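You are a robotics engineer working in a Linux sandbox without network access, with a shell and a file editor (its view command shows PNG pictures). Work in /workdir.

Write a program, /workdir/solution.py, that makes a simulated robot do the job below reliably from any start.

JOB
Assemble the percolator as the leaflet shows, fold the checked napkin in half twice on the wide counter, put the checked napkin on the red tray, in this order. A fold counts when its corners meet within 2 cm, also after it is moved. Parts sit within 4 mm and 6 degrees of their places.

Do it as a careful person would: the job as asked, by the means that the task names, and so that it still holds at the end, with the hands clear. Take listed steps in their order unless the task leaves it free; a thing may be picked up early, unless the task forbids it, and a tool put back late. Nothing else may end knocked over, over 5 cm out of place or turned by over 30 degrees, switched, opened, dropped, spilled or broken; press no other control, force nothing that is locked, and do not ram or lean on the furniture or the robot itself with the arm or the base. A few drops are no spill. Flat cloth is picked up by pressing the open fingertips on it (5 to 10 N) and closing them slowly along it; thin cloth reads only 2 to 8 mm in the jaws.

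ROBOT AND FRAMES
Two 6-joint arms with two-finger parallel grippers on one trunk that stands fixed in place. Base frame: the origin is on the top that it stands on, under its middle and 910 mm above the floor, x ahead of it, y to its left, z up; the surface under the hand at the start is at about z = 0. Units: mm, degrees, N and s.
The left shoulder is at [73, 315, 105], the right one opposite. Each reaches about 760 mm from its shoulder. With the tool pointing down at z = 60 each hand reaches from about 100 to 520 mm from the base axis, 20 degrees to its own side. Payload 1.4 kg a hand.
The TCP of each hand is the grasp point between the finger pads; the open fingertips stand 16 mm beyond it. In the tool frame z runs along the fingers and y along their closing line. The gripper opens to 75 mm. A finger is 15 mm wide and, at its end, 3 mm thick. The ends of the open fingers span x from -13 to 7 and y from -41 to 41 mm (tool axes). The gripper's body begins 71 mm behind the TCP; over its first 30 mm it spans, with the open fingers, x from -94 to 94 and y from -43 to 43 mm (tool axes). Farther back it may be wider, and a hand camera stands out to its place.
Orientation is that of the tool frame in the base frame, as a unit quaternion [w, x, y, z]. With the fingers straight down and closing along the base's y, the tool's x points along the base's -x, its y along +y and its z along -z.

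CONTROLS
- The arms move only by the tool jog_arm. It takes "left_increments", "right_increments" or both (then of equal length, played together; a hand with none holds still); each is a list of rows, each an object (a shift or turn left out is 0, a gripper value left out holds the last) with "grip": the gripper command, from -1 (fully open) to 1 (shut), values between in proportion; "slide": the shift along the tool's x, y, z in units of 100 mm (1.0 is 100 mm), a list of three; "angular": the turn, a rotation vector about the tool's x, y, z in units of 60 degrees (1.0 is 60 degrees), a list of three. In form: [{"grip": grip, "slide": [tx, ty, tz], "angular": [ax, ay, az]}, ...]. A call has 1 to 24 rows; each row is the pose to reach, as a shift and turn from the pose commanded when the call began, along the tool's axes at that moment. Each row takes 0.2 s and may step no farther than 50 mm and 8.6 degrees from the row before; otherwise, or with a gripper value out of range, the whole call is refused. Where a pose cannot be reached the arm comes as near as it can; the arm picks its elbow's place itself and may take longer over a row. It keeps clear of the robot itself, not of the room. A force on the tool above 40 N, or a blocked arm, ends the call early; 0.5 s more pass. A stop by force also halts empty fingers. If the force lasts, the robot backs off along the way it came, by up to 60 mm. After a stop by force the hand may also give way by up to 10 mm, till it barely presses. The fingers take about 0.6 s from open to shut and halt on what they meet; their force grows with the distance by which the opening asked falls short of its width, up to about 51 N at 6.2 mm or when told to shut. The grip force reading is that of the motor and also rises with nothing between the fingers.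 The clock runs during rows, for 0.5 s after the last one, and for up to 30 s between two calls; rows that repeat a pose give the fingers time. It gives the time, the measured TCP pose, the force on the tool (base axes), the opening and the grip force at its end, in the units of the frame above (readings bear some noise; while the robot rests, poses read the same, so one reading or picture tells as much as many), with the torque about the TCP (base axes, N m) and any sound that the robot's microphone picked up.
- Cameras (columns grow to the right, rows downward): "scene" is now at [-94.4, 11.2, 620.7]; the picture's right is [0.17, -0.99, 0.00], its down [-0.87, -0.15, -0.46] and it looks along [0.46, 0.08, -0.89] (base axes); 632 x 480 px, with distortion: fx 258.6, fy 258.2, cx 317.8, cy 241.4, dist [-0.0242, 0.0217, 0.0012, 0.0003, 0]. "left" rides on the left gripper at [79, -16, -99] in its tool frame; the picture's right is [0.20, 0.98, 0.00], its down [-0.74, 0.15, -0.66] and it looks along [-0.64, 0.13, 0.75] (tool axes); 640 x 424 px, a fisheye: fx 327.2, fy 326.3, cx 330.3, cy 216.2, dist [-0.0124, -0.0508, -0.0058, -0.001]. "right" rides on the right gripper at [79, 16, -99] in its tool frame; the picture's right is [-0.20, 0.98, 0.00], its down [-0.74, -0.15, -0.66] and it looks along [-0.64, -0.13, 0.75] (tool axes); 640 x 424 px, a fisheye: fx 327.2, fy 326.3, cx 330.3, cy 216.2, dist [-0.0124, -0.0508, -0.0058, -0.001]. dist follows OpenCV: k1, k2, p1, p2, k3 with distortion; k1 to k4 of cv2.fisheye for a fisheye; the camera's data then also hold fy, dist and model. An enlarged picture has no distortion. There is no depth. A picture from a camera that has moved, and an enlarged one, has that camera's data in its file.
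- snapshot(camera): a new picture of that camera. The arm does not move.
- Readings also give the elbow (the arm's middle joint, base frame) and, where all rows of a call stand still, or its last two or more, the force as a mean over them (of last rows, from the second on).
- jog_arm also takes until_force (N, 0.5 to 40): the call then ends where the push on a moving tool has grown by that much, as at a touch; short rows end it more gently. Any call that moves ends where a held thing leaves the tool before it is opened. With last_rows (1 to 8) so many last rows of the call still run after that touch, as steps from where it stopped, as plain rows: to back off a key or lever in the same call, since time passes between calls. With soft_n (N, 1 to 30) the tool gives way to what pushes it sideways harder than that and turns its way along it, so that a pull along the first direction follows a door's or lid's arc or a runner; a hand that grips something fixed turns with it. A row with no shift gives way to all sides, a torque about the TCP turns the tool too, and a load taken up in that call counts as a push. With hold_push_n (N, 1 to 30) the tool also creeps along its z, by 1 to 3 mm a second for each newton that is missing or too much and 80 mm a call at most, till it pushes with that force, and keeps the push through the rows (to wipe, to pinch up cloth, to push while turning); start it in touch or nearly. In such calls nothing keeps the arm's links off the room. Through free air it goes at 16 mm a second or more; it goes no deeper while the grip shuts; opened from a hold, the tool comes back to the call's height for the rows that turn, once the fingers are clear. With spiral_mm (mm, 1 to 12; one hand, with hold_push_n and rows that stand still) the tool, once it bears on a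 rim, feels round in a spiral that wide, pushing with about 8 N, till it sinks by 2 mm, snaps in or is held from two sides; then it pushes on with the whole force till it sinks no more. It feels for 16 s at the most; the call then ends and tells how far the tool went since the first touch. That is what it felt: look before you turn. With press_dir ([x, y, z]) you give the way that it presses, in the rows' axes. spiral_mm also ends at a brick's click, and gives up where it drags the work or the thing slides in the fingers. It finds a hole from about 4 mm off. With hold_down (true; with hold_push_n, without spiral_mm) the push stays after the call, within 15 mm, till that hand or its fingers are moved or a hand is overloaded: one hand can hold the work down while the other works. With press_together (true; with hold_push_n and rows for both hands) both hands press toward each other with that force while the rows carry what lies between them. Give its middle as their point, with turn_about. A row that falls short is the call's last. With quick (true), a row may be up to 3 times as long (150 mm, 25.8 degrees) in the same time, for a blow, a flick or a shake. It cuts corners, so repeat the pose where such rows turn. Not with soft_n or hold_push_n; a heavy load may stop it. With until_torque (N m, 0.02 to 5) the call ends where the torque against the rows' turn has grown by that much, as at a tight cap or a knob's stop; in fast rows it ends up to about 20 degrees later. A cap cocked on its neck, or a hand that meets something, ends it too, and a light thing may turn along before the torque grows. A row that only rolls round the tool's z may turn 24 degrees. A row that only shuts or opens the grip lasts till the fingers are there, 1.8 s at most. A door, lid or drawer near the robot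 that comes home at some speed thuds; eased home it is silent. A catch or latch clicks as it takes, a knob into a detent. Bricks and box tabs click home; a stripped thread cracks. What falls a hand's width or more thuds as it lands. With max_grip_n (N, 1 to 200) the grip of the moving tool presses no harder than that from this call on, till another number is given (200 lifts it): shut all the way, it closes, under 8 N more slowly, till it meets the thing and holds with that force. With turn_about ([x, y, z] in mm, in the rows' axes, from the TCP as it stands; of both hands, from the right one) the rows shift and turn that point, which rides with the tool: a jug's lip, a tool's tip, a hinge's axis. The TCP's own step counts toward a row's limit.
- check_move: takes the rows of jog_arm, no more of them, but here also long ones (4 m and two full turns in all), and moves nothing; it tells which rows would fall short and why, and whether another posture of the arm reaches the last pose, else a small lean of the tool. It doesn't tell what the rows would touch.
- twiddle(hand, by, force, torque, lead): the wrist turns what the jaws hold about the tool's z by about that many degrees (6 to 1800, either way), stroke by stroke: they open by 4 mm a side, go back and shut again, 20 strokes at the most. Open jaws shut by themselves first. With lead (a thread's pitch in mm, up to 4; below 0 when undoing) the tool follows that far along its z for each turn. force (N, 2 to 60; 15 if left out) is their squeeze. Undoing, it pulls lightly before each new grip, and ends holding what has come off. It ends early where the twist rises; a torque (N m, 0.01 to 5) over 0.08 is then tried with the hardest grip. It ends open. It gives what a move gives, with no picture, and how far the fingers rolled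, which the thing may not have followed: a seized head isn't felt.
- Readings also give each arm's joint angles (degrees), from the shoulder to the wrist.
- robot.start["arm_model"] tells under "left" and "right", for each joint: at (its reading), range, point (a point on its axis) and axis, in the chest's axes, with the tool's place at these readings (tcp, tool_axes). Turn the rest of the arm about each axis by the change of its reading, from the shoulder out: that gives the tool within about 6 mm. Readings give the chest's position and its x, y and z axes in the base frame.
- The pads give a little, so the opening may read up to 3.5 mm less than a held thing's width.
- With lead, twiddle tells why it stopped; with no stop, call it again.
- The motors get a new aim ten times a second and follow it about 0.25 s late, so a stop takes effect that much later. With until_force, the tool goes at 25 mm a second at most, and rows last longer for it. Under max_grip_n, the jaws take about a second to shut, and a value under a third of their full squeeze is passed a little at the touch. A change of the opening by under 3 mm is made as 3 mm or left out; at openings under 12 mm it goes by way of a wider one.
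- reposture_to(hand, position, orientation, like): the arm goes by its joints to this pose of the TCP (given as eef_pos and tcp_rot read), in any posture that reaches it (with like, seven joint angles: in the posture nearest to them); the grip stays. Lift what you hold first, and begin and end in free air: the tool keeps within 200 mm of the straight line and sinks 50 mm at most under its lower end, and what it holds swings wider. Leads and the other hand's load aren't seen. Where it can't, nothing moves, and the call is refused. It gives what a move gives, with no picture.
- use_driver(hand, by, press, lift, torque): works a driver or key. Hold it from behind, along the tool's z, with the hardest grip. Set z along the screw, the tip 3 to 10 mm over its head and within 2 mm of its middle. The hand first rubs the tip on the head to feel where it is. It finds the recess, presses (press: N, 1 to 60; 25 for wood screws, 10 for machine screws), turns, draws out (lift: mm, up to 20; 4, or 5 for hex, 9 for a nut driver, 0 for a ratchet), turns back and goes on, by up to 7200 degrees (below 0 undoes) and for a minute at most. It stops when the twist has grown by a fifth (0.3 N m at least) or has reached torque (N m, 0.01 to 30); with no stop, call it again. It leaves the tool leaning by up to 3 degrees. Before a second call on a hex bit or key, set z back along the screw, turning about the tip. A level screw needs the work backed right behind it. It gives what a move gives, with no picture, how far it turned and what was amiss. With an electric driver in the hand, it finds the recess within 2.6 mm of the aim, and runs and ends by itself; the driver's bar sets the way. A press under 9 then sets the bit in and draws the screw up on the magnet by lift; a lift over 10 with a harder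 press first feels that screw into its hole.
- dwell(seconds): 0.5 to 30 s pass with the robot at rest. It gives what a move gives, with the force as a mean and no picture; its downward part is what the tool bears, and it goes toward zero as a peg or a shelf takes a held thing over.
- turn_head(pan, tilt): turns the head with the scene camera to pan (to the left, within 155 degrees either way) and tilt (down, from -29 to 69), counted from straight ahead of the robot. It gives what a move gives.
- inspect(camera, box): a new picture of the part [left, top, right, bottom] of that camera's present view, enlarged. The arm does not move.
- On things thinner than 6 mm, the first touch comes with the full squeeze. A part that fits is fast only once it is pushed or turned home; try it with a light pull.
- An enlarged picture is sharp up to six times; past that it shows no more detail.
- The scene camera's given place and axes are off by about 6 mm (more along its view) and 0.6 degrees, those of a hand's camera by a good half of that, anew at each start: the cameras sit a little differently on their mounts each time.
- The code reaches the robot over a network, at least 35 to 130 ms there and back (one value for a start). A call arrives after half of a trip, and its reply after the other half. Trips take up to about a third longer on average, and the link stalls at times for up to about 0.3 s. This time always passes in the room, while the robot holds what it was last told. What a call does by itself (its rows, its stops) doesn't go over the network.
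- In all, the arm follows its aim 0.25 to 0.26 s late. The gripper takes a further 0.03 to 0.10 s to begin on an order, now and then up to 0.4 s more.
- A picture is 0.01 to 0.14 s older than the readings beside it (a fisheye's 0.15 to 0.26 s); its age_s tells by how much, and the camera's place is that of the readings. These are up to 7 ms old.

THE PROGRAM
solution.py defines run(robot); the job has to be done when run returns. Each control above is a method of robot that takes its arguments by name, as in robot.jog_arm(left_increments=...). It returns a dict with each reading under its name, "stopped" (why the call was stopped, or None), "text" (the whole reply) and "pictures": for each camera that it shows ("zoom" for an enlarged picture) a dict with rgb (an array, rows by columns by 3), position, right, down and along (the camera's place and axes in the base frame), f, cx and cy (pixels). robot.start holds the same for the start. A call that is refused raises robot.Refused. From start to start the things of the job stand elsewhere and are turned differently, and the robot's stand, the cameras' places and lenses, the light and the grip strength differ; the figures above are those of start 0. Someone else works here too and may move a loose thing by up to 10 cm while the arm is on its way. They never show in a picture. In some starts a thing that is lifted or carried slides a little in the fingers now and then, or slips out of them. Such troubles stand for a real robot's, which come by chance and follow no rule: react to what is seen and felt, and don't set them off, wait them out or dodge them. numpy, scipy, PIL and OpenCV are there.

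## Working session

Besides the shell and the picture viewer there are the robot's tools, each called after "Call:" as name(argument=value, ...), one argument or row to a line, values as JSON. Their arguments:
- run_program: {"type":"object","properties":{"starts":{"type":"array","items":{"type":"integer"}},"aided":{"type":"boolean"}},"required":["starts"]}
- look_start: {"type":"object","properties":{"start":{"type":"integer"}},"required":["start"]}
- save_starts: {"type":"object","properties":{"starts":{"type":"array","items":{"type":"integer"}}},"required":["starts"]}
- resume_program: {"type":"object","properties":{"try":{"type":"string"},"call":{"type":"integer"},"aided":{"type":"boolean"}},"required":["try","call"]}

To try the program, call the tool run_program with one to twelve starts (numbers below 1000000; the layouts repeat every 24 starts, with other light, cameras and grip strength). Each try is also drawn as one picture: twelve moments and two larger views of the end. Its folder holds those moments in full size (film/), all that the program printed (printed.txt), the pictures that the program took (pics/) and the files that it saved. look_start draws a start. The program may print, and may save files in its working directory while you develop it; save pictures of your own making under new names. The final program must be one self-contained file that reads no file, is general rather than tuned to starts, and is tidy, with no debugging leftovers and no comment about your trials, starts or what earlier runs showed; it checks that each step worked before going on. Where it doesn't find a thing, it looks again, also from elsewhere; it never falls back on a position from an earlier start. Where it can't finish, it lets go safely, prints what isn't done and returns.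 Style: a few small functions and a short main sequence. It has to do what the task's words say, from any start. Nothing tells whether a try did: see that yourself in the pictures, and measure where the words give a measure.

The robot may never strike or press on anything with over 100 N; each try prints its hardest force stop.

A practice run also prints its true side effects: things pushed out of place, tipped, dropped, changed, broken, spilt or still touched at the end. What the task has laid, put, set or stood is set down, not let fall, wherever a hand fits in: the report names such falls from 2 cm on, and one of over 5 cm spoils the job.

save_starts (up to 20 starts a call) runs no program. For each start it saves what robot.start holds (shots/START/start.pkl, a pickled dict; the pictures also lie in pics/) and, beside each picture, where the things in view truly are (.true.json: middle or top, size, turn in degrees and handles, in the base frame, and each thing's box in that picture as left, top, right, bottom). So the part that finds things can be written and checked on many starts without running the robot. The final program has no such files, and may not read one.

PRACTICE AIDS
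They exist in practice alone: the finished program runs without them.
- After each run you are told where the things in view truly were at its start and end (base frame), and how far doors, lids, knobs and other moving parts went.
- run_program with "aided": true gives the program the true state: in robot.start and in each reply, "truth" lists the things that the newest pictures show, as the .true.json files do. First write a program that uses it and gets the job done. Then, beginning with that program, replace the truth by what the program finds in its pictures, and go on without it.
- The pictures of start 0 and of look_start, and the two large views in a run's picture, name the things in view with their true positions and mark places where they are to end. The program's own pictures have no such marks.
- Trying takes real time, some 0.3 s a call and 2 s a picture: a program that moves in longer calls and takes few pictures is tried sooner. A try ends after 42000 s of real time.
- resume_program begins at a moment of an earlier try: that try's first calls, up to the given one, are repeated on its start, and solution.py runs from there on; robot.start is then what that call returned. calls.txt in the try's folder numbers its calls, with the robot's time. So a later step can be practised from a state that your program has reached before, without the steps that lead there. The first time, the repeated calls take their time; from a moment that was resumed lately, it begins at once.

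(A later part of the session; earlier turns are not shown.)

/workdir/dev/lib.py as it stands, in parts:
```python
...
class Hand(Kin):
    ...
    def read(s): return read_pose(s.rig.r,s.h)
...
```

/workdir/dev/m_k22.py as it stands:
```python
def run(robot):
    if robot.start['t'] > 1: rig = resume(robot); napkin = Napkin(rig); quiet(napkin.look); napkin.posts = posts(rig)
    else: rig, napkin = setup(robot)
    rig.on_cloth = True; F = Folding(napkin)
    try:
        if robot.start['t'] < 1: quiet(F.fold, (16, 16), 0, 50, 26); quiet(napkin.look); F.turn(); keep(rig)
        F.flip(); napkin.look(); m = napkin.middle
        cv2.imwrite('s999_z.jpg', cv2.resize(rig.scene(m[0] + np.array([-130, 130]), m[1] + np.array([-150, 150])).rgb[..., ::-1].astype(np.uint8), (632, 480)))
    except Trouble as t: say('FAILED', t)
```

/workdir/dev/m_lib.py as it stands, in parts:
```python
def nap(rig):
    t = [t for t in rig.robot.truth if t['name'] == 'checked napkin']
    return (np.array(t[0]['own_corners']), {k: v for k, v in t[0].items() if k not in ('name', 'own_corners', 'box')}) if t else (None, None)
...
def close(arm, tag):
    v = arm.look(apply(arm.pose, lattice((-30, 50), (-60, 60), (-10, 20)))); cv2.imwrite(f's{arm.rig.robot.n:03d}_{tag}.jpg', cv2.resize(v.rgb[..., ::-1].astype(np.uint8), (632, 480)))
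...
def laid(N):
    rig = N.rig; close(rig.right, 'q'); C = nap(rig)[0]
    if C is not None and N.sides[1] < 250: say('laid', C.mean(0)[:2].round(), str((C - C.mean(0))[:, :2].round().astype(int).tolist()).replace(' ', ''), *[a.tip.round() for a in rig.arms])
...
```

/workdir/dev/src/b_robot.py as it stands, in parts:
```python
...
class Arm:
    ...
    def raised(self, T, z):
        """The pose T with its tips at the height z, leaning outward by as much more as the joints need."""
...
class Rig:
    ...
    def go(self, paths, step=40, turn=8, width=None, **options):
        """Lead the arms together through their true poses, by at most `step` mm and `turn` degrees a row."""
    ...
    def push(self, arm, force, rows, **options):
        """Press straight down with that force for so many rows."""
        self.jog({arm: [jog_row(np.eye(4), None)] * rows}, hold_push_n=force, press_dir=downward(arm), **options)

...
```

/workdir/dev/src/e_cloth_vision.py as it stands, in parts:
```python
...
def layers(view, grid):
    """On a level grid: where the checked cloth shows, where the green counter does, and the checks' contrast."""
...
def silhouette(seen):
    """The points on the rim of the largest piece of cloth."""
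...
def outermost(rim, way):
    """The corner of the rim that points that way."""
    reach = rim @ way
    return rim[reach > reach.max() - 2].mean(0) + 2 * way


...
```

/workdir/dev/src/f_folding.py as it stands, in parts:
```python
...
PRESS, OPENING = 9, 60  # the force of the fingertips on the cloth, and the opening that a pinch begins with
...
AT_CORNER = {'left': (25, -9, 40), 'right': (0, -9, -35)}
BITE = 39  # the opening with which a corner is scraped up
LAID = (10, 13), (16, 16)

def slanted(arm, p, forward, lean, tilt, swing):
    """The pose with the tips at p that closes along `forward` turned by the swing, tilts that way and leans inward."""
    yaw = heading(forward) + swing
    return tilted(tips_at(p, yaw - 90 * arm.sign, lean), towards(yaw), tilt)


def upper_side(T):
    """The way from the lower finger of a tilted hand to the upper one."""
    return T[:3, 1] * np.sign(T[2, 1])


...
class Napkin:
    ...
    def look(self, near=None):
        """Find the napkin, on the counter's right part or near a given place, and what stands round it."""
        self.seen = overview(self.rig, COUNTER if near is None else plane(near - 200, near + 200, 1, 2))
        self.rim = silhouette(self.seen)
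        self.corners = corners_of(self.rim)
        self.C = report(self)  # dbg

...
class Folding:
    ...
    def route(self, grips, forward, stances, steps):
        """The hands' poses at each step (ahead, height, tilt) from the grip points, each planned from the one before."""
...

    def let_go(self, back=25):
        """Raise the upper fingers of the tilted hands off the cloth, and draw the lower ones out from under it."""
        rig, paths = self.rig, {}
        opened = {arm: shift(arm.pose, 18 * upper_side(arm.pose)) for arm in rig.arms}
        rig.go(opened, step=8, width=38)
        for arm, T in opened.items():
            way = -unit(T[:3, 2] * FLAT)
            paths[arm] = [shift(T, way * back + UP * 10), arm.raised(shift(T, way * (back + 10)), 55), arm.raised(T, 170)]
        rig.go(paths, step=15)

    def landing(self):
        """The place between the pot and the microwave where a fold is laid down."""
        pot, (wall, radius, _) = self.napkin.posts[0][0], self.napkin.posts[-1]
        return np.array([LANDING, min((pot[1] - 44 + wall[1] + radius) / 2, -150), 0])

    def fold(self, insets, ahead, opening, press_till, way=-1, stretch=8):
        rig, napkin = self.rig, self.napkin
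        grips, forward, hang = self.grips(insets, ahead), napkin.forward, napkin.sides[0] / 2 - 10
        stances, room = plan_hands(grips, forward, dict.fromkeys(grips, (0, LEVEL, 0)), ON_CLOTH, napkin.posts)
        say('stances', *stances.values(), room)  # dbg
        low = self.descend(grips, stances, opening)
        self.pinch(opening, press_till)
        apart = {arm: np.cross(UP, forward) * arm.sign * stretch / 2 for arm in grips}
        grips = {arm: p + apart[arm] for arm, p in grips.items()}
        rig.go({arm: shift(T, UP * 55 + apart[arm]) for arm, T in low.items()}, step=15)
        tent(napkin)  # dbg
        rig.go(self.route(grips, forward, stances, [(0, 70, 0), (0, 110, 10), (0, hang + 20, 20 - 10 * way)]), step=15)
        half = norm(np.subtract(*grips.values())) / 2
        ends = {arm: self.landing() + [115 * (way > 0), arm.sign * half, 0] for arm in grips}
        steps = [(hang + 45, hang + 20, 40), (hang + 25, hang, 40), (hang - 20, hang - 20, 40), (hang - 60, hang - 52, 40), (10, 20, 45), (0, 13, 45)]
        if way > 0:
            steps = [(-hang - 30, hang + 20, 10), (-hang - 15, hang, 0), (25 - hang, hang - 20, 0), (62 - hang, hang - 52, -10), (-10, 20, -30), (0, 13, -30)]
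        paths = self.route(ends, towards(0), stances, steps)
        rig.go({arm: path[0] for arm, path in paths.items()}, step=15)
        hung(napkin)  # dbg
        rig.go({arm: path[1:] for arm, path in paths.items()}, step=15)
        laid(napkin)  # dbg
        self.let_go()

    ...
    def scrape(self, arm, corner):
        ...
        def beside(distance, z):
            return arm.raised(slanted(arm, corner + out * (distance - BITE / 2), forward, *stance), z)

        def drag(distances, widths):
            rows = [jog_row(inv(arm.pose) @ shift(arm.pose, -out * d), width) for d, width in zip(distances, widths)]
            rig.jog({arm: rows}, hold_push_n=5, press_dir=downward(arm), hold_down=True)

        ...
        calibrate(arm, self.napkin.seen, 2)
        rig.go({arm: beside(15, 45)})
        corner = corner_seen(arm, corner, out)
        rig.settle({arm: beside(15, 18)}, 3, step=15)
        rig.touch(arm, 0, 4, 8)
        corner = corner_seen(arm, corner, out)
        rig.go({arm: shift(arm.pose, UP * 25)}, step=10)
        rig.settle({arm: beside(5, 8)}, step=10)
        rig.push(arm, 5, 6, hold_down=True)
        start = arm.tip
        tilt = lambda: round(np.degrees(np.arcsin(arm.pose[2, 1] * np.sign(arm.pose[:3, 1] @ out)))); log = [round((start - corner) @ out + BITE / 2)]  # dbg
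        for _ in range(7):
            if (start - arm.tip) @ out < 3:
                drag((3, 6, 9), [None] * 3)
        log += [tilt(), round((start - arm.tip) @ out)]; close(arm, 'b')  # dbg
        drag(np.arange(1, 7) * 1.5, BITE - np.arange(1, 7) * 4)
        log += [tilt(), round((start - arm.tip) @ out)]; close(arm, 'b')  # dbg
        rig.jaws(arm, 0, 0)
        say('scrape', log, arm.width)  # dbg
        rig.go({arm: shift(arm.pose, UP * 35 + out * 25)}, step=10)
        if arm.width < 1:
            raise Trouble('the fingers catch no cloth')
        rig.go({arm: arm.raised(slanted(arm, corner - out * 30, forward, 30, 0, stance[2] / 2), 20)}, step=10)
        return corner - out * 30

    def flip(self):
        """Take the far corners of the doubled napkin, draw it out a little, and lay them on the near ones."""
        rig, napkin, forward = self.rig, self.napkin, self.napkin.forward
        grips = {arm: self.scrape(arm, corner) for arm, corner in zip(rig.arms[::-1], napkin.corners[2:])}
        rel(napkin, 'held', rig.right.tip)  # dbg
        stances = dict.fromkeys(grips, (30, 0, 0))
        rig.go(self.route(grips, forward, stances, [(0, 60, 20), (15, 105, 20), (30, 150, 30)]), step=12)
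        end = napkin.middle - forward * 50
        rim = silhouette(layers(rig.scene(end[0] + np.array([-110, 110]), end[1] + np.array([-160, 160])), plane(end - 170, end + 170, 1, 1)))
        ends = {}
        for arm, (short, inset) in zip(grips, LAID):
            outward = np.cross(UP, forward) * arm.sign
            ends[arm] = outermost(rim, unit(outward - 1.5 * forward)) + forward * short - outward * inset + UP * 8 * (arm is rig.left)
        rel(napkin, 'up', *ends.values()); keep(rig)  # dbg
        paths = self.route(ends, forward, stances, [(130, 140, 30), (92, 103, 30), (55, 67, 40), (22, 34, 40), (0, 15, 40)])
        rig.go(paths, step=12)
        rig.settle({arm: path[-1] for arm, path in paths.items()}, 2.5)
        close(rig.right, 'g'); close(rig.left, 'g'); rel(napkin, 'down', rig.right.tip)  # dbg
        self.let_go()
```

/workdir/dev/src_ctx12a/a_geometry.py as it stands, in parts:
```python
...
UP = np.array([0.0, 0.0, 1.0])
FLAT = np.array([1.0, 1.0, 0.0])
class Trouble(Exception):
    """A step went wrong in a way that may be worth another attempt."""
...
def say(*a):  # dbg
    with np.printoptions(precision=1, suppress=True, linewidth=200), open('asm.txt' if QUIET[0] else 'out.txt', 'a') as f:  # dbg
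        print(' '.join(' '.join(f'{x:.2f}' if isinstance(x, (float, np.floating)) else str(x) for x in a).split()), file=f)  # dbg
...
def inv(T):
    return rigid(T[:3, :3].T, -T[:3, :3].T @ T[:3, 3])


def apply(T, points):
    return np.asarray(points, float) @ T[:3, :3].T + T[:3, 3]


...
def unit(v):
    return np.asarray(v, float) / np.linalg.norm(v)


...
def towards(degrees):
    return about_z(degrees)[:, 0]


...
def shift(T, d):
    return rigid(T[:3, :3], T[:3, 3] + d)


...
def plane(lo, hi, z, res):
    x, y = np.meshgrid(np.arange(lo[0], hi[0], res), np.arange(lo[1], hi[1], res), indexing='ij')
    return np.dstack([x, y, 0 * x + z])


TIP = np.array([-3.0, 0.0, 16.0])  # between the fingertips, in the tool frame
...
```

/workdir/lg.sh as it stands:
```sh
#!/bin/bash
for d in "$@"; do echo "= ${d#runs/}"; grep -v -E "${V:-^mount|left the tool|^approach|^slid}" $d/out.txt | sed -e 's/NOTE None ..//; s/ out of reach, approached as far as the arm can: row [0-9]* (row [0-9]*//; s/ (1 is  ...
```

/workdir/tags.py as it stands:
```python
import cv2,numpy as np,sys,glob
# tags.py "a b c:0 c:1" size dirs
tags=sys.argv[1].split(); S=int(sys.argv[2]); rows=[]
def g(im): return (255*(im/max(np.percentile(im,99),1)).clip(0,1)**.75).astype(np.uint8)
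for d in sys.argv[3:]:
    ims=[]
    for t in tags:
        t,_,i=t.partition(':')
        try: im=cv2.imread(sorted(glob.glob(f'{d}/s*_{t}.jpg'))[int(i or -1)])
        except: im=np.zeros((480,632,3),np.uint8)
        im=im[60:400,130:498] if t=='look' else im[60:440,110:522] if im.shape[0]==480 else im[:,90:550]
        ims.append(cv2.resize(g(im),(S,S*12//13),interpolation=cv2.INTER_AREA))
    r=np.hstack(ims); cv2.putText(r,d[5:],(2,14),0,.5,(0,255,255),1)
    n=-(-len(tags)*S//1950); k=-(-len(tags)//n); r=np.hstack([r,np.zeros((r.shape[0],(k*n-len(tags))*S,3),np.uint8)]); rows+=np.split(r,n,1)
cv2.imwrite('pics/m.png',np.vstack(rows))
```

Call:
resume_program(
  try="098_start101",
  call=87,
  aided=true,
)

```text
start 101: the program ran to its end; ended at 260 s after 128 calls; force stops 0; side effects: none; picture: runs/099_start101/film.png
truly, at the start (base frame, mm): percolator middle [386.0, 98.0, 58.0], turned -168.0 degrees; pump stem middle [278.0, 461.0, 56.0], turned 86.0 degrees; coil spring middle [329.0, 393.0, 12.0], turned 86.0 degrees; coffee strainer middle [263.0, 336.0, 22.0], turned 86.0 degrees; spreader disc middle [394.0, 326.0, 10.0], turned 86.0 degrees; percolator lid middle [395.0, 450.0, 24.0], turned 86.0 degrees; checked napkin middle [353.0, -197.0, 0.0], its own corners [[136.0, -73.0, 1.0], [228.0, -403.0, 1.0], [560.0, -318.0, 1.0], [468.0, 12.0, 1.0]], 100% lying open; red tray top [333.0, 397.0, 4.0], turned 86.0 degrees; red tray middle [333.0, 397.0, 6.0], turned 86.0 degrees; microwave door middle [481.0, -493.0, 144.0], turned to 0.0 degrees (shut 0.0, open 100.0); microwave time dial middle [236.0, -468.0, 149.0], turned to 0.0 degrees (shut 0.0, open 330.0); microwave stop button middle [258.0, -477.0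, 47.0], slid to -0.0 (shut 0.0, open 2.0); orange t-shirt middle [195.0, 794.0, 2.0], its own corners (two of the hem, then the upper outer ends) [[362.0, 1025.0, 2.0], [29.0, 1025.0, 2.0], [-57.0, 679.0, 3.0], [447.0, 679.0, 3.0]], the middle of its top edge [195.0, 591.0, 2.0], 100% lying open; microwave start button middle [214.0, -477.0, 47.0], slid to -0.0 (shut 0.0, open 2.0); microwave turntable middle [472.0, -663.0, 49.0], turned to 0.0 degrees (shut 0.0, open 90.0); splint basket middle [630.0, 680.0, 43.0], turned -180.0 degrees
truly, at the end (base frame, mm): percolator middle [386.0, 98.0, 58.0], turned -168.0 degrees; pump stem middle [278.0, 461.0, 56.0], turned 86.0 degrees; coil spring middle [329.0, 393.0, 12.0], turned 86.0 degrees; coffee strainer middle [263.0, 336.0, 22.0], turned 86.0 degrees; spreader disc middle [394.0, 326.0, 10.0], turned 86.0 degrees; percolator lid middle [395.0, 450.0, 24.0], turned 86.0 degrees; checked napkin middle [324.0, -175.0, 2.0], its own corners [[503.0, -221.0, 2.0], [174.0, -278.0, 1.0], [165.0, -275.0, 2.0], [490.0, -225.0, 1.0]], 52% lying open; wide counter top [400.0, 70.0, 0.0], turned -90.0 degrees; red tray top [333.0, 397.0, 4.0], turned 86.0 degrees; microwave door middle [481.0, -493.0, 144.0], turned to 0.0 degrees (shut 0.0, open 100.0); microwave stop button middle [258.0, -477.0, 47.0], slid to -0.0 (shut 0.0, open 2.0); microwave time dial middle [236.0, -468.0, 149.0], turned to 0.0 degrees (shut 0.0, open 330.0); microwave start button middle [214.0, -477.0, 47.0], slid to -0.0 (shut 0.0, open 2.0); red tray middle [333.0, 397.0, 6.0], turned 86.0 degrees; microwave turntable middle [472.0, -663.0, 49.0], turned to 0.0 degrees (shut 0.0, open 90.0)
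truly, parts that move: microwave door turns from 0 (shut) to 100 (open) degrees: 0 at the start, 0 to 0 on the way, 0 at the end; microwave time dial turns from 0 (shut) to 330 (open) degrees: 0 at the start, 0 to 0 on the way, 0 at the end; microwave stop button slides from 0 (shut) to 2 (open) mm: -0 at the start, -0 to -0 on the way, -0 at the end; microwave start button slides from 0 (shut) to 2 (open) mm: -0 at the start, -0 to -0 on the way, -0 at the end; microwave turntable turns from 0 (shut) to 90 (open) degrees: 0 at the start, 0 to 0 on the way, 0 at the end; toaster cancel button slides from 0 (shut) to 2 (open) mm: -0 at the start, -0 to -0 on the way, -0 at the end; toaster browning dial turns from 0 (shut) to 250 (open) degrees: 100 at the start, 100 to 100 on the way, 100 at the end; back bar stool seat turns from -90 (shut) to 90 (open) degrees: 0 at the start, 0 to 0 on the way, 0 at the end
```

```bash
cd /workdir && grep -v 'left the tool' runs/099*/out.txt; python3 tags.py "b:0 b:1 b:2 b:3 b:4 b:5" 320 runs/099*
```

```text
(0, -9, -35) 39 5 3 1.50 w39.1t-4o-2[0,0,0],[7,-7,1] w26.9t-5o15[14,1,0],[16,-6,2] w13.4t-6o32[31,4,5],[31,-5,2] w1.7t-7o42[41,5,2],[41,-6,3] w1.7t-1o29[31,5,21],[31,-5,22]
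(0, -9, -35) 39 5 3 1.50 w38.9t-3o4[6,1,0],[11,-6,0] w27.2t-4o25[23,3,1],[23,-6,0] w15.4t-5o39[39,4,6],[39,-6,5] w2.0t-6o49[47,0,14],[48,-6,9] w2.0t-2o31[31,-1,33],[31,-8,29]
(-6, -9, -35) 39 5 3 1.50 w39.1t-3o5[8,-1,-2],[9,-7,-2] w26.5t-3o23[21,-2,-2],[21,-9,-2] w14.6t-4o35[37,-4,12],[32,-9,8] w2.2t-4o45[42,-6,15],[42,-10,9] w2.2t-1o31[29,-4,32],[29,-9,27]
(6, -9, -35) 39 5 3 1.50 w39.3t-3o-5[0,0,0],[3,-4,0] w24.9t-4o17[15,3,2],[16,-3,0] w13.2t-5o27[26,3,9],[25,-3,0] w2.1t-6o39[37,1,12],[38,-3,2] w2.1t-1o29[29,-1,31],[29,-5,21]
(0, -9, -35) 39 10 3 2 w39.1t-2o-0[3,-1,0],[11,-11,0] w26.9t-3o18[16,-2,0],[18,-9,0] w15.5t-3o30[30,3,10],[28,-8,2] w2.1t-4o41[38,0,16],[39,-8,3] w2.0t-1o30[29,1,35],[29,-7,23]
```

View /workdir/pics/m.png

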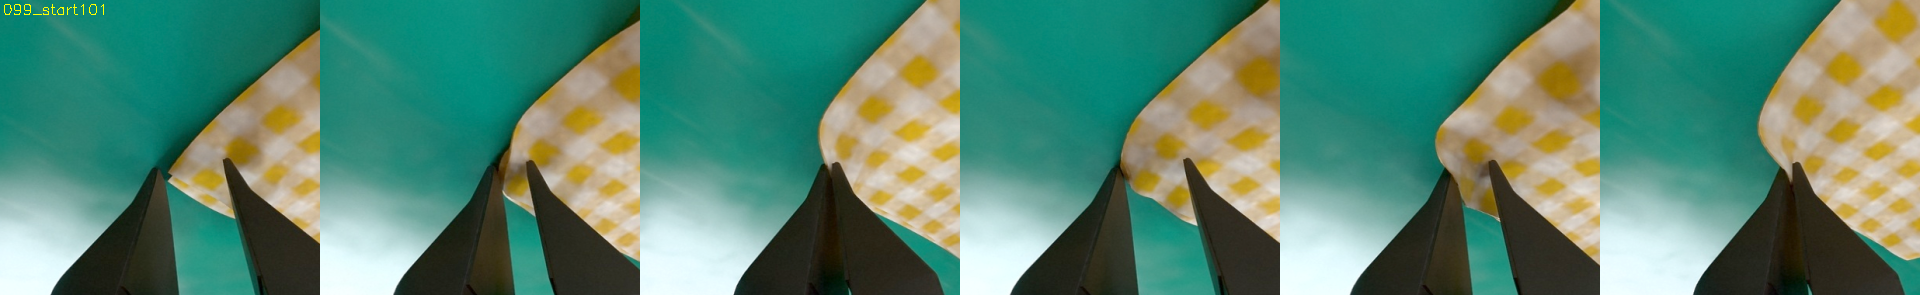

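```bash
cd /workdir && python3 - <<'E'
p='dev/src/f_folding.py'; s=open(p).read()
s=s.replace("hold_push_n=5, press_dir","hold_push_n=PRESS + 1, press_dir").replace("rig.push(arm, 5, 6, hold_down=True)","rig.push(arm, PRESS + 1, 6, hold_down=True)").replace("BITE = 39","BITE = 38")
s=s.replace("LAID = (10, 13), (16, 16)","LAID = (18, 13), (20, 14)")
a=s.index("        say('scrape', log, arm.width)"); b=s.index("    def flip")
s=s[:a]+'''        rig.go({arm: shift(arm.pose, UP * 35 + out * 20)}, step=10)
        rig.go({arm: beside(-35, 50)}, step=10)
        left_behind = (outermost(silhouette(layers(arm.look(), plane(corner - 90, corner + 90, 1, 1))), out) - corner) @ out
        say('scrape', log, arm.width, round(left_behind), str(apply(inv(arm.pose), nap(rig)[0][[0, 3]]).round().astype(int).tolist()).replace(' ', '') * (arm is rig.right)); close(arm, 'c')  # dbg
        if arm.width < 1:
            raise Trouble('the fingers catch no cloth')
        rig.go({arm: arm.raised(slanted(arm, corner - out * 28, forward, 30, 0, stance[2] / 2), 20)}, step=10)
        return corner - out * 28

'''+s[b:]
s=s.replace("[(0, 60, 20), (15, 105, 20), (30, 150, 30)]","[(0, 60, 20), (25, 105, 30), (60, 150, 40)]").replace("end = napkin.middle - forward * 50","end = napkin.middle - forward * 20")
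a=s.index("    def let_go"); b=s.index("    def landing")
s=s[:a]+'''    def let_go(self, forward, stances):
        """Raise the upper fingers of the tilted hands off the cloth, and draw the lower ones out from under it."""
        rig = self.rig
        opened = {arm: shift(arm.pose, 18 * upper_side(arm.pose)) for arm in rig.arms}
        rig.go(opened, step=8, width=38)
        clear = {arm: apply(T, TIP) - 25 * unit(T[:3, 2] * FLAT) for arm, T in opened.items()}
        rig.go(self.route(clear, forward, stances, [(0, 10, 45), (-10, 30, 45), (25, 145, 45)]), step=15)

'''+s[b:]
s=s.replace("        laid(napkin)  # dbg\n        self.let_go()","        self.let_go(towards(0), stances)").replace("self.let_go()","self.let_go(forward, stances)")
open(p,'w').write(s)
E
python3 dev/build.py dev/m_k22.py
```

```text
1482 lines
```

Call:
run_program(
  starts=[101,113,99,90],
  aided=true,
)

```text
start 101: the program ran to its end; ended at 239 s after 171 calls; force stops 0; side effects: none; picture: runs/100_start101/film.png
truly, at the start (base frame, mm): percolator middle [386.0, 98.0, 58.0], turned -168.0 degrees; pump stem middle [278.0, 461.0, 56.0], turned 86.0 degrees; coil spring middle [329.0, 393.0, 12.0], turned 86.0 degrees; coffee strainer middle [263.0, 336.0, 22.0], turned 86.0 degrees; spreader disc middle [394.0, 326.0, 10.0], turned 86.0 degrees; percolator lid middle [395.0, 450.0, 24.0], turned 86.0 degrees; checked napkin middle [353.0, -197.0, 0.0], its own corners [[136.0, -73.0, 1.0], [228.0, -403.0, 1.0], [560.0, -318.0, 1.0], [468.0, 12.0, 1.0]], 100% lying open; red tray top [333.0, 397.0, 4.0], turned 86.0 degrees; red tray middle [333.0, 397.0, 6.0], turned 86.0 degrees; microwave door middle [481.0, -493.0, 144.0], turned to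 0.0 degrees (shut 0.0, open 100.0); microwave time dial middle [236.0, -468.0, 149.0], turned to 0.0 degrees (shut 0.0, open 330.0); microwave stop button middle [258.0, -477.0, 47.0], slid to -0.0 (shut 0.0, open 2.0); orange t-shirt middle [195.0, 794.0, 2.0], its own corners (two of the hem, then the upper outer ends) [[362.0, 1025.0, 2.0], [29.0, 1025.0, 2.0], [-57.0, 679.0, 3.0], [447.0, 679.0, 3.0]], the middle of its top edge [195.0, 591.0, 2.0], 100% lying open; microwave start button middle [214.0, -477.0, 47.0], slid to -0.0 (shut 0.0, open 2.0); microwave turntable middle [472.0, -663.0, 49.0], turned to 0.0 degrees (shut 0.0, open 90.0); splint basket middle [630.0, 680.0, 43.0], turned -180.0 degrees
truly, at the end (base frame, mm): percolator middle [386.0, 98.0, 58.0], turned -168.0 degrees; pump stem middle [278.0, 461.0, 56.0], turned 86.0 degrees; coil spring middle [329.0, 393.0, 12.0], turned 86.0 degrees; coffee strainer middle [263.0, 336.0, 22.0], turned 86.0 degrees; spreader disc middle [394.0, 326.0, 10.0], turned 86.0 degrees; percolator lid middle [395.0, 450.0, 24.0], turned 86.0 degrees; checked napkin middle [361.0, -184.0, 4.0], its own corners [[295.0, -276.0, 8.0], [290.0, -269.0, 1.0], [285.0, -267.0, 1.0], [287.0, -266.0, 2.0]], 27% lying open; red tray top [333.0, 397.0, 4.0], turned 86.0 degrees; microwave time dial middle [236.0, -468.0, 149.0], turned to 0.0 degrees (shut 0.0, open 330.0); microwave door middle [481.0, -493.0, 144.0], turned to 0.0 degrees (shut 0.0, open 100.0); microwave stop button middle [258.0, -477.0, 47.0], slid to -0.0 (shut 0.0, open 2.0); microwave start button middle [214.0, -477.0, 47.0], slid to -0.0 (shut 0.0, open 2.0); glass dish middle [425.0, -678.0, 296.0], turned 180.0 degrees; red tray middle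 [333.0, 397.0, 6.0], turned 86.0 degrees
truly, parts that move: microwave door turns from 0 (shut) to 100 (open) degrees: 0 at the start, 0 to 0 on the way, 0 at the end; microwave time dial turns from 0 (shut) to 330 (open) degrees: 0 at the start, 0 to 0 on the way, 0 at the end; microwave stop button slides from 0 (shut) to 2 (open) mm: -0 at the start, -0 to -0 on the way, -0 at the end; microwave start button slides from 0 (shut) to 2 (open) mm: -0 at the start, -0 to -0 on the way, -0 at the end; microwave turntable turns from 0 (shut) to 90 (open) degrees: 0 at the start, 0 to 0 on the way, 0 at the end; toaster cancel button slides from 0 (shut) to 2 (open) mm: -0 at the start, -0 to -0 on the way, -0 at the end; toaster browning dial turns from 0 (shut) to 250 (open) degrees: 100 at the start, 100 to 100 on the way, 100 at the end

start 113: the program ran to its end; ended at 217 s after 160 calls; force stops 0; side effects: none; picture: runs/100_start113/film.png
truly, at the start (base frame, mm): percolator middle [354.0, 130.0, 58.0], turned -171.0 degrees; pump stem middle [406.0, 272.0, 56.0], turned -91.0 degrees; coil spring middle [351.0, 337.0, 12.0], turned -91.0 degrees; coffee strainer middle [414.0, 398.0, 22.0], turned -91.0 degrees; spreader disc middle [282.0, 400.0, 10.0], turned -91.0 degrees; percolator lid middle [288.0, 276.0, 24.0], turned -91.0 degrees; checked napkin middle [415.0, -180.0, 0.0], its own corners [[209.0, -39.0, 1.0], [275.0, -375.0, 1.0], [612.0, -316.0, 1.0], [545.0, 21.0, 1.0]], 100% lying open; wide counter top [400.0, 70.0, 0.0], turned -90.0 degrees; red tray top [347.0, 333.0, 4.0], turned -91.0 degrees; red tray middle [347.0, 333.0, 6.0], turned -91.0 degrees; microwave door middle [481.0, -493.0, 144.0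], turned to 0.0 degrees (shut 0.0, open 100.0); microwave time dial middle [236.0, -468.0, 149.0], turned to 0.0 degrees (shut 0.0, open 330.0); microwave stop button middle [258.0, -477.0, 47.0], slid to -0.0 (shut 0.0, open 2.0); microwave start button middle [214.0, -477.0, 47.0], slid to -0.0 (shut 0.0, open 2.0); percolator leaflet middle [708.0, 161.0, 133.0], turned -84.0 degrees; microwave turntable middle [472.0, -663.0, 49.0], turned to 0.0 degrees (shut 0.0, open 90.0)
truly, at the end (base frame, mm): percolator middle [354.0, 130.0, 58.0], turned -171.0 degrees; pump stem middle [406.0, 272.0, 56.0], turned -91.0 degrees; coil spring middle [351.0, 337.0, 12.0], turned -91.0 degrees; coffee strainer middle [414.0, 398.0, 22.0], turned -91.0 degrees; spreader disc middle [282.0, 400.0, 10.0], turned -91.0 degrees; percolator lid middle [288.0, 276.0, 24.0], turned -91.0 degrees; checked napkin middle [328.0, -132.0, 4.0], its own corners [[270.0, -230.0, 2.0], [294.0, -234.0, 1.0], [285.0, -232.0, 1.0], [265.0, -228.0, 1.0]], 27% lying open; wide counter top [400.0, 70.0, 0.0], turned -90.0 degrees; red tray top [347.0, 333.0, 4.0], turned -91.0 degrees; microwave time dial middle [236.0, -468.0, 149.0], turned to 0.0 degrees (shut 0.0, open 330.0); microwave door middle [481.0, -493.0, 144.0], turned to 0.0 degrees (shut 0.0, open 100.0); microwave stop button middle [258.0, -477.0, 47.0], slid to -0.0 (shut 0.0, open 2.0); red tray middle [347.0, 333.0, 6.0], turned -91.0 degrees; microwave start button middle [214.0, -477.0, 47.0], slid to -0.0 (shut 0.0, open 2.0); glass dish middle [425.0, -678.0, 296.0], turned 180.0 degrees
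truly, parts that move: microwave door turns from 0 (shut) to 100 (open) degrees: 0 at the start, 0 to 0 on the way, 0 at the end; microwave time dial turns from 0 (shut) to 330 (open) degrees: 0 at the start, 0 to 0 on the way, 0 at the end; microwave stop button slides from 0 (shut) to 2 (open) mm: -0 at the start, -0 to -0 on the way, -0 at the end; microwave start button slides from 0 (shut) to 2 (open) mm: -0 at the start, -0 to -0 on the way, -0 at the end; microwave turntable turns from 0 (shut) to 90 (open) degrees: 0 at the start, 0 to 0 on the way, 0 at the end; toaster cancel button slides from 0 (shut) to 2 (open) mm: -0 at the start, -0 to -0 on the way, -0 at the end; toaster browning dial turns from 0 (shut) to 250 (open) degrees: 100 at the start, 100 to 100 on the way, 100 at the end

start 99: the program ran to its end; ended at 250 s after 197 calls; force stops 0; side effects: gingham napkin is still touched; picture: runs/100_start99/film.png
truly, at the start (base frame, mm): percolator middle [441.0, 120.0, 58.0], turned -131.0 degrees; pump stem middle [281.0, 349.0, 56.0], turned -178.0 degrees; coffee strainer middle [407.0, 349.0, 22.0], turned -178.0 degrees; spreader disc middle [402.0, 480.0, 10.0], turned -178.0 degrees; percolator lid middle [278.0, 467.0, 24.0], turned -178.0 degrees; checked napkin middle [392.0, -166.0, 0.0], its own corners [[164.0, -63.0, 1.0], [288.0, -384.0, 1.0], [609.0, -266.0, 1.0], [486.0, 54.0, 1.0]], 100% lying open; wide counter top [400.0, 70.0, 0.0], turned -90.0 degrees; red tray top [339.0, 412.0, 4.0], turned -178.0 degrees; red tray middle [339.0, 412.0, 6.0], turned -178.0 degrees; microwave door middle [481.0, -493.0, 144.0], turned to 0.0 degrees (shut 0.0, open 100.0); microwave time dial middle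 [236.0, -468.0, 149.0], turned to 0.0 degrees (shut 0.0, open 330.0); microwave stop button middle [258.0, -477.0, 47.0], slid to -0.0 (shut 0.0, open 2.0); microwave start button middle [214.0, -477.0, 47.0], slid to -0.0 (shut 0.0, open 2.0); orange t-shirt middle [195.0, 794.0, 2.0], its own corners (two of the hem, then the upper outer ends) [[362.0, 1025.0, 2.0], [29.0, 1025.0, 2.0], [-57.0, 679.0, 3.0], [447.0, 679.0, 3.0]], the middle of its top edge [195.0, 591.0, 2.0], 100% lying open; microwave turntable middle [472.0, -663.0, 49.0], turned to 0.0 degrees (shut 0.0, open 90.0)
truly, at the end (base frame, mm): percolator middle [441.0, 120.0, 58.0], turned -131.0 degrees; pump stem middle [281.0, 349.0, 56.0], turned -178.0 degrees; coffee strainer middle [407.0, 349.0, 22.0], turned -178.0 degrees; spreader disc middle [402.0, 480.0, 10.0], turned -178.0 degrees; percolator lid middle [278.0, 467.0, 24.0], turned -178.0 degrees; checked napkin middle [288.0, -169.0, 4.0], its own corners [[434.0, -228.0, 31.0], [129.0, -258.0, 1.0], [123.0, -251.0, 1.0], [431.0, -237.0, 32.0]], 48% lying open; wide counter top [400.0, 70.0, 0.0], turned -90.0 degrees; red tray top [339.0, 412.0, 4.0], turned -178.0 degrees; microwave door middle [481.0, -493.0, 144.0], turned to 0.0 degrees (shut 0.0, open 100.0); microwave stop button middle [258.0, -477.0, 47.0], slid to -0.0 (shut 0.0, open 2.0); microwave time dial middle [236.0, -468.0, 149.0], turned to 0.0 degrees (shut 0.0, open 330.0); microwave start button middle [214.0, -477.0, 47.0], slid to -0.0 (shut 0.0, open 2.0); microwave turntable middle [472.0, -663.0, 49.0], turned to 0.0 degrees (shut 0.0, open 90.0)
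truly, parts that move: microwave door turns from 0 (shut) to 100 (open) degrees: 0 at the start, 0 to 0 on the way, 0 at the end; microwave time dial turns from 0 (shut) to 330 (open) degrees: 0 at the start, 0 to 0 on the way, 0 at the end; microwave stop button slides from 0 (shut) to 2 (open) mm: -0 at the start, -0 to -0 on the way, -0 at the end; microwave start button slides from 0 (shut) to 2 (open) mm: -0 at the start, -0 to -0 on the way, -0 at the end; microwave turntable turns from 0 (shut) to 90 (open) degrees: 0 at the start, 0 to 0 on the way, 0 at the end; toaster cancel button slides from 0 (shut) to 2 (open) mm: -0 at the start, -0 to -0 on the way, -0 at the end; toaster browning dial turns from 0 (shut) to 250 (open) degrees: 100 at the start, 100 to 100 on the way, 100 at the end; toaster lever slides from 0 (shut) to 76 (open) mm: -0 at the start, -0 to -0 on the way, -0 at the end

start 90: the program ran to its end; ended at 238 s after 171 calls; force stops 0; side effects: none; picture: runs/100_start90/film.png
truly, at the start (base frame, mm): percolator middle [439.0, 66.0, 58.0], turned 9.0 degrees; pump stem middle [260.0, 223.0, 56.0], turned -161.0 degrees; coil spring middle [303.0, 296.0, 12.0], turned -161.0 degrees; coffee strainer middle [381.0, 257.0, 22.0], turned -161.0 degrees; spreader disc middle [339.0, 382.0, 10.0], turned -161.0 degrees; percolator lid middle [224.0, 335.0, 24.0], turned -161.0 degrees; checked napkin middle [376.0, -256.0, 0.0], its own corners [[175.0, -107.0, 1.0], [229.0, -446.0, 1.0], [568.0, -398.0, 1.0], [513.0, -60.0, 1.0]], 100% lying open; wide counter top [400.0, 20.0, 0.0], turned -90.0 degrees; red tray top [297.0, 299.0, 4.0], turned -161.0 degrees; red tray middle [297.0, 299.0, 6.0],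 turned -161.0 degrees; microwave door middle [481.0, -543.0, 144.0], turned to 0.0 degrees (shut 0.0, open 100.0); microwave time dial middle [236.0, -518.0, 149.0], turned to 0.0 degrees (shut 0.0, open 330.0); microwave stop button middle [258.0, -527.0, 47.0], slid to -0.0 (shut 0.0, open 2.0); percolator leaflet middle [680.0, 210.0, 133.0], turned -99.0 degrees; microwave start button middle [214.0, -527.0, 47.0], slid to -0.0 (shut 0.0, open 2.0); splint basket middle [630.0, 630.0, 43.0], turned -180.0 degrees
truly, at the end (base frame, mm): percolator middle [439.0, 66.0, 58.0], turned 9.0 degrees; pump stem middle [260.0, 223.0, 56.0], turned -161.0 degrees; coil spring middle [303.0, 296.0, 12.0], turned -161.0 degrees; coffee strainer middle [381.0, 257.0, 22.0], turned -161.0 degrees; spreader disc middle [339.0, 382.0, 10.0], turned -161.0 degrees; percolator lid middle [224.0, 335.0, 24.0], turned -161.0 degrees; checked napkin middle [341.0, -225.0, 4.0], its own corners [[269.0, -298.0, 14.0], [256.0, -300.0, 1.0], [248.0, -298.0, 1.0], [271.0, -296.0, 11.0]], 29% lying open; wide counter top [400.0, 20.0, 0.0], turned -90.0 degrees; red tray top [297.0, 299.0, 4.0], turned -161.0 degrees; microwave time dial middle [236.0, -518.0, 149.0], turned to 0.0 degrees (shut 0.0, open 330.0); microwave door middle [481.0, -543.0, 144.0], turned to 0.0 degrees (shut 0.0, open 100.0); red tray middle [297.0, 299.0, 6.0], turned -161.0 degrees; microwave stop button middle [258.0, -527.0, 47.0], slid to -0.0 (shut 0.0, open 2.0); microwave start button middle [214.0, -527.0, 47.0], slid to -0.0 (shut 0.0, open 2.0); glass dish middle [425.0, -728.0, 296.0], turned 180.0 degrees
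truly, parts that move: microwave door turns from 0 (shut) to 100 (open) degrees: 0 at the start, 0 to 0 on the way, 0 at the end; microwave time dial turns from 0 (shut) to 330 (open) degrees: 0 at the start, 0 to 0 on the way, 0 at the end; microwave stop button slides from 0 (shut) to 2 (open) mm: -0 at the start, -0 to -0 on the way, -0 at the end; microwave start button slides from 0 (shut) to 2 (open) mm: -0 at the start, -0 to -0 on the way, -0 at the end; microwave turntable turns from 0 (shut) to 90 (open) degrees: 0 at the start, 0 to 0 on the way, 0 at the end; toaster cancel button slides from 0 (shut) to 2 (open) mm: -0 at the start, -0 to -0 on the way, -0 at the end; toaster browning dial turns from 0 (shut) to 250 (open) degrees: 100 at the start, 100 to 100 on the way, 100 at the end
```

```bash
cd /workdir && V='^mount|left the tool|^approach|^slid|^turn|^touch|gaps z' ./lg.sh runs/100*; python3 tags.py "b:1 c:0 b:3 c:1 g:0 g:1 z" 230 runs/100*
```

```text
= 100_start101
look [ 300. -159.] 2 [338. 165.] gaps 8 5 [[-5,2],[-7,3]] z 17 # 106
scrape [7, -3, 10, -4, 28] 1.70 -48 [[7,-11,11],[13,-10,5]]
scrape [0, -6, 3, -8, 31] 1.50 -35
held [[25,20,25],[28,12,27],[339,2,0],[344,5,1]] [25 22 22] # 157
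up [[-29,19,149],[-28,11,149],[186,-11,0],[191,-10,1]] [173 1 0] [185 140 8] # 159
down [[178,6,19],[179,-1,19],[188,-10,0],[193,-9,1]] [174 4 16] # 166
look [ 369. -174.] 2 [172. 170.] gaps 11 15 14 5 4 2 [[5,-7],[1,0],[-4,3],[-2,4]] z 28 # 170
= 100_start113
look [ 282. -151.] 3 [346. 170.] gaps 10 10 [[-9,6],[-10,0]] z 17 # 96
scrape [5, -3, 4, -5, 24] 1.80 -44 [[-8,2,15],[2,2,9]]
scrape [4, -4, 4, -6, 28] 1.80 -50
held [[28,20,26],[32,9,26],[339,-4,0],[347,2,1]] [27 17 24] # 146
up [[-27,26,150],[-28,14,149],[191,10,0],[199,15,1]] [187 28 0] [193 170 8] # 148
down [[193,35,16],[193,22,15],[181,11,0],[190,14,1]] [187 30 16] # 155
look [ 332. -130.] 15 [176. 167.] gaps 24 15 5 9 30 20 [[-8,3],[14,-7],[6,-3],[-12,6]] z 21 # 159
= 100_start90
look [ 298. -204.] 1 [343. 164.] gaps 10 9 [[-9,0],[-10,-2]] z 17 # 104
scrape [5, -3, 4, -4, 20] 1.90 -48 [[7,-2,14],[17,-2,16]]
scrape [4, -4, 3, -6, 27] 1.90 -42
held [[25,19,23],[28,10,16],[339,3,0],[348,3,1]] [25 21 22] # 157
up [[-29,18,144],[-34,9,138],[196,-5,0],[204,-5,1]] [187 7 0] [190 145 8] # 159
down [[189,9,16],[185,0,11],[211,-5,0],[219,-4,1]] [188 8 16] # 166
look [ 350. -222.] -7 [180. 167.] gaps 18 25 4 8 18 25 [[8,1],[-5,-3],[-13,-1],[10,3]] z 27 # 170
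= 100_start99
look [ 282. -159.] 16 [340. 169.] gaps 8 9 [[-6,7],[-7,3]] z 16 # 102
look [ 294. -166.] 2 [342. 167.] gaps 8 8 [[-6,6],[-8,2]] z 16 # 146
scrape [5, -3, 10, -4, 29] 2.30 -53 [[3,7,9],[11,8,4]]
scrape [5, -4, 3, -6, 23] 0.00 -23
FAILED the fingers catch no cloth
```

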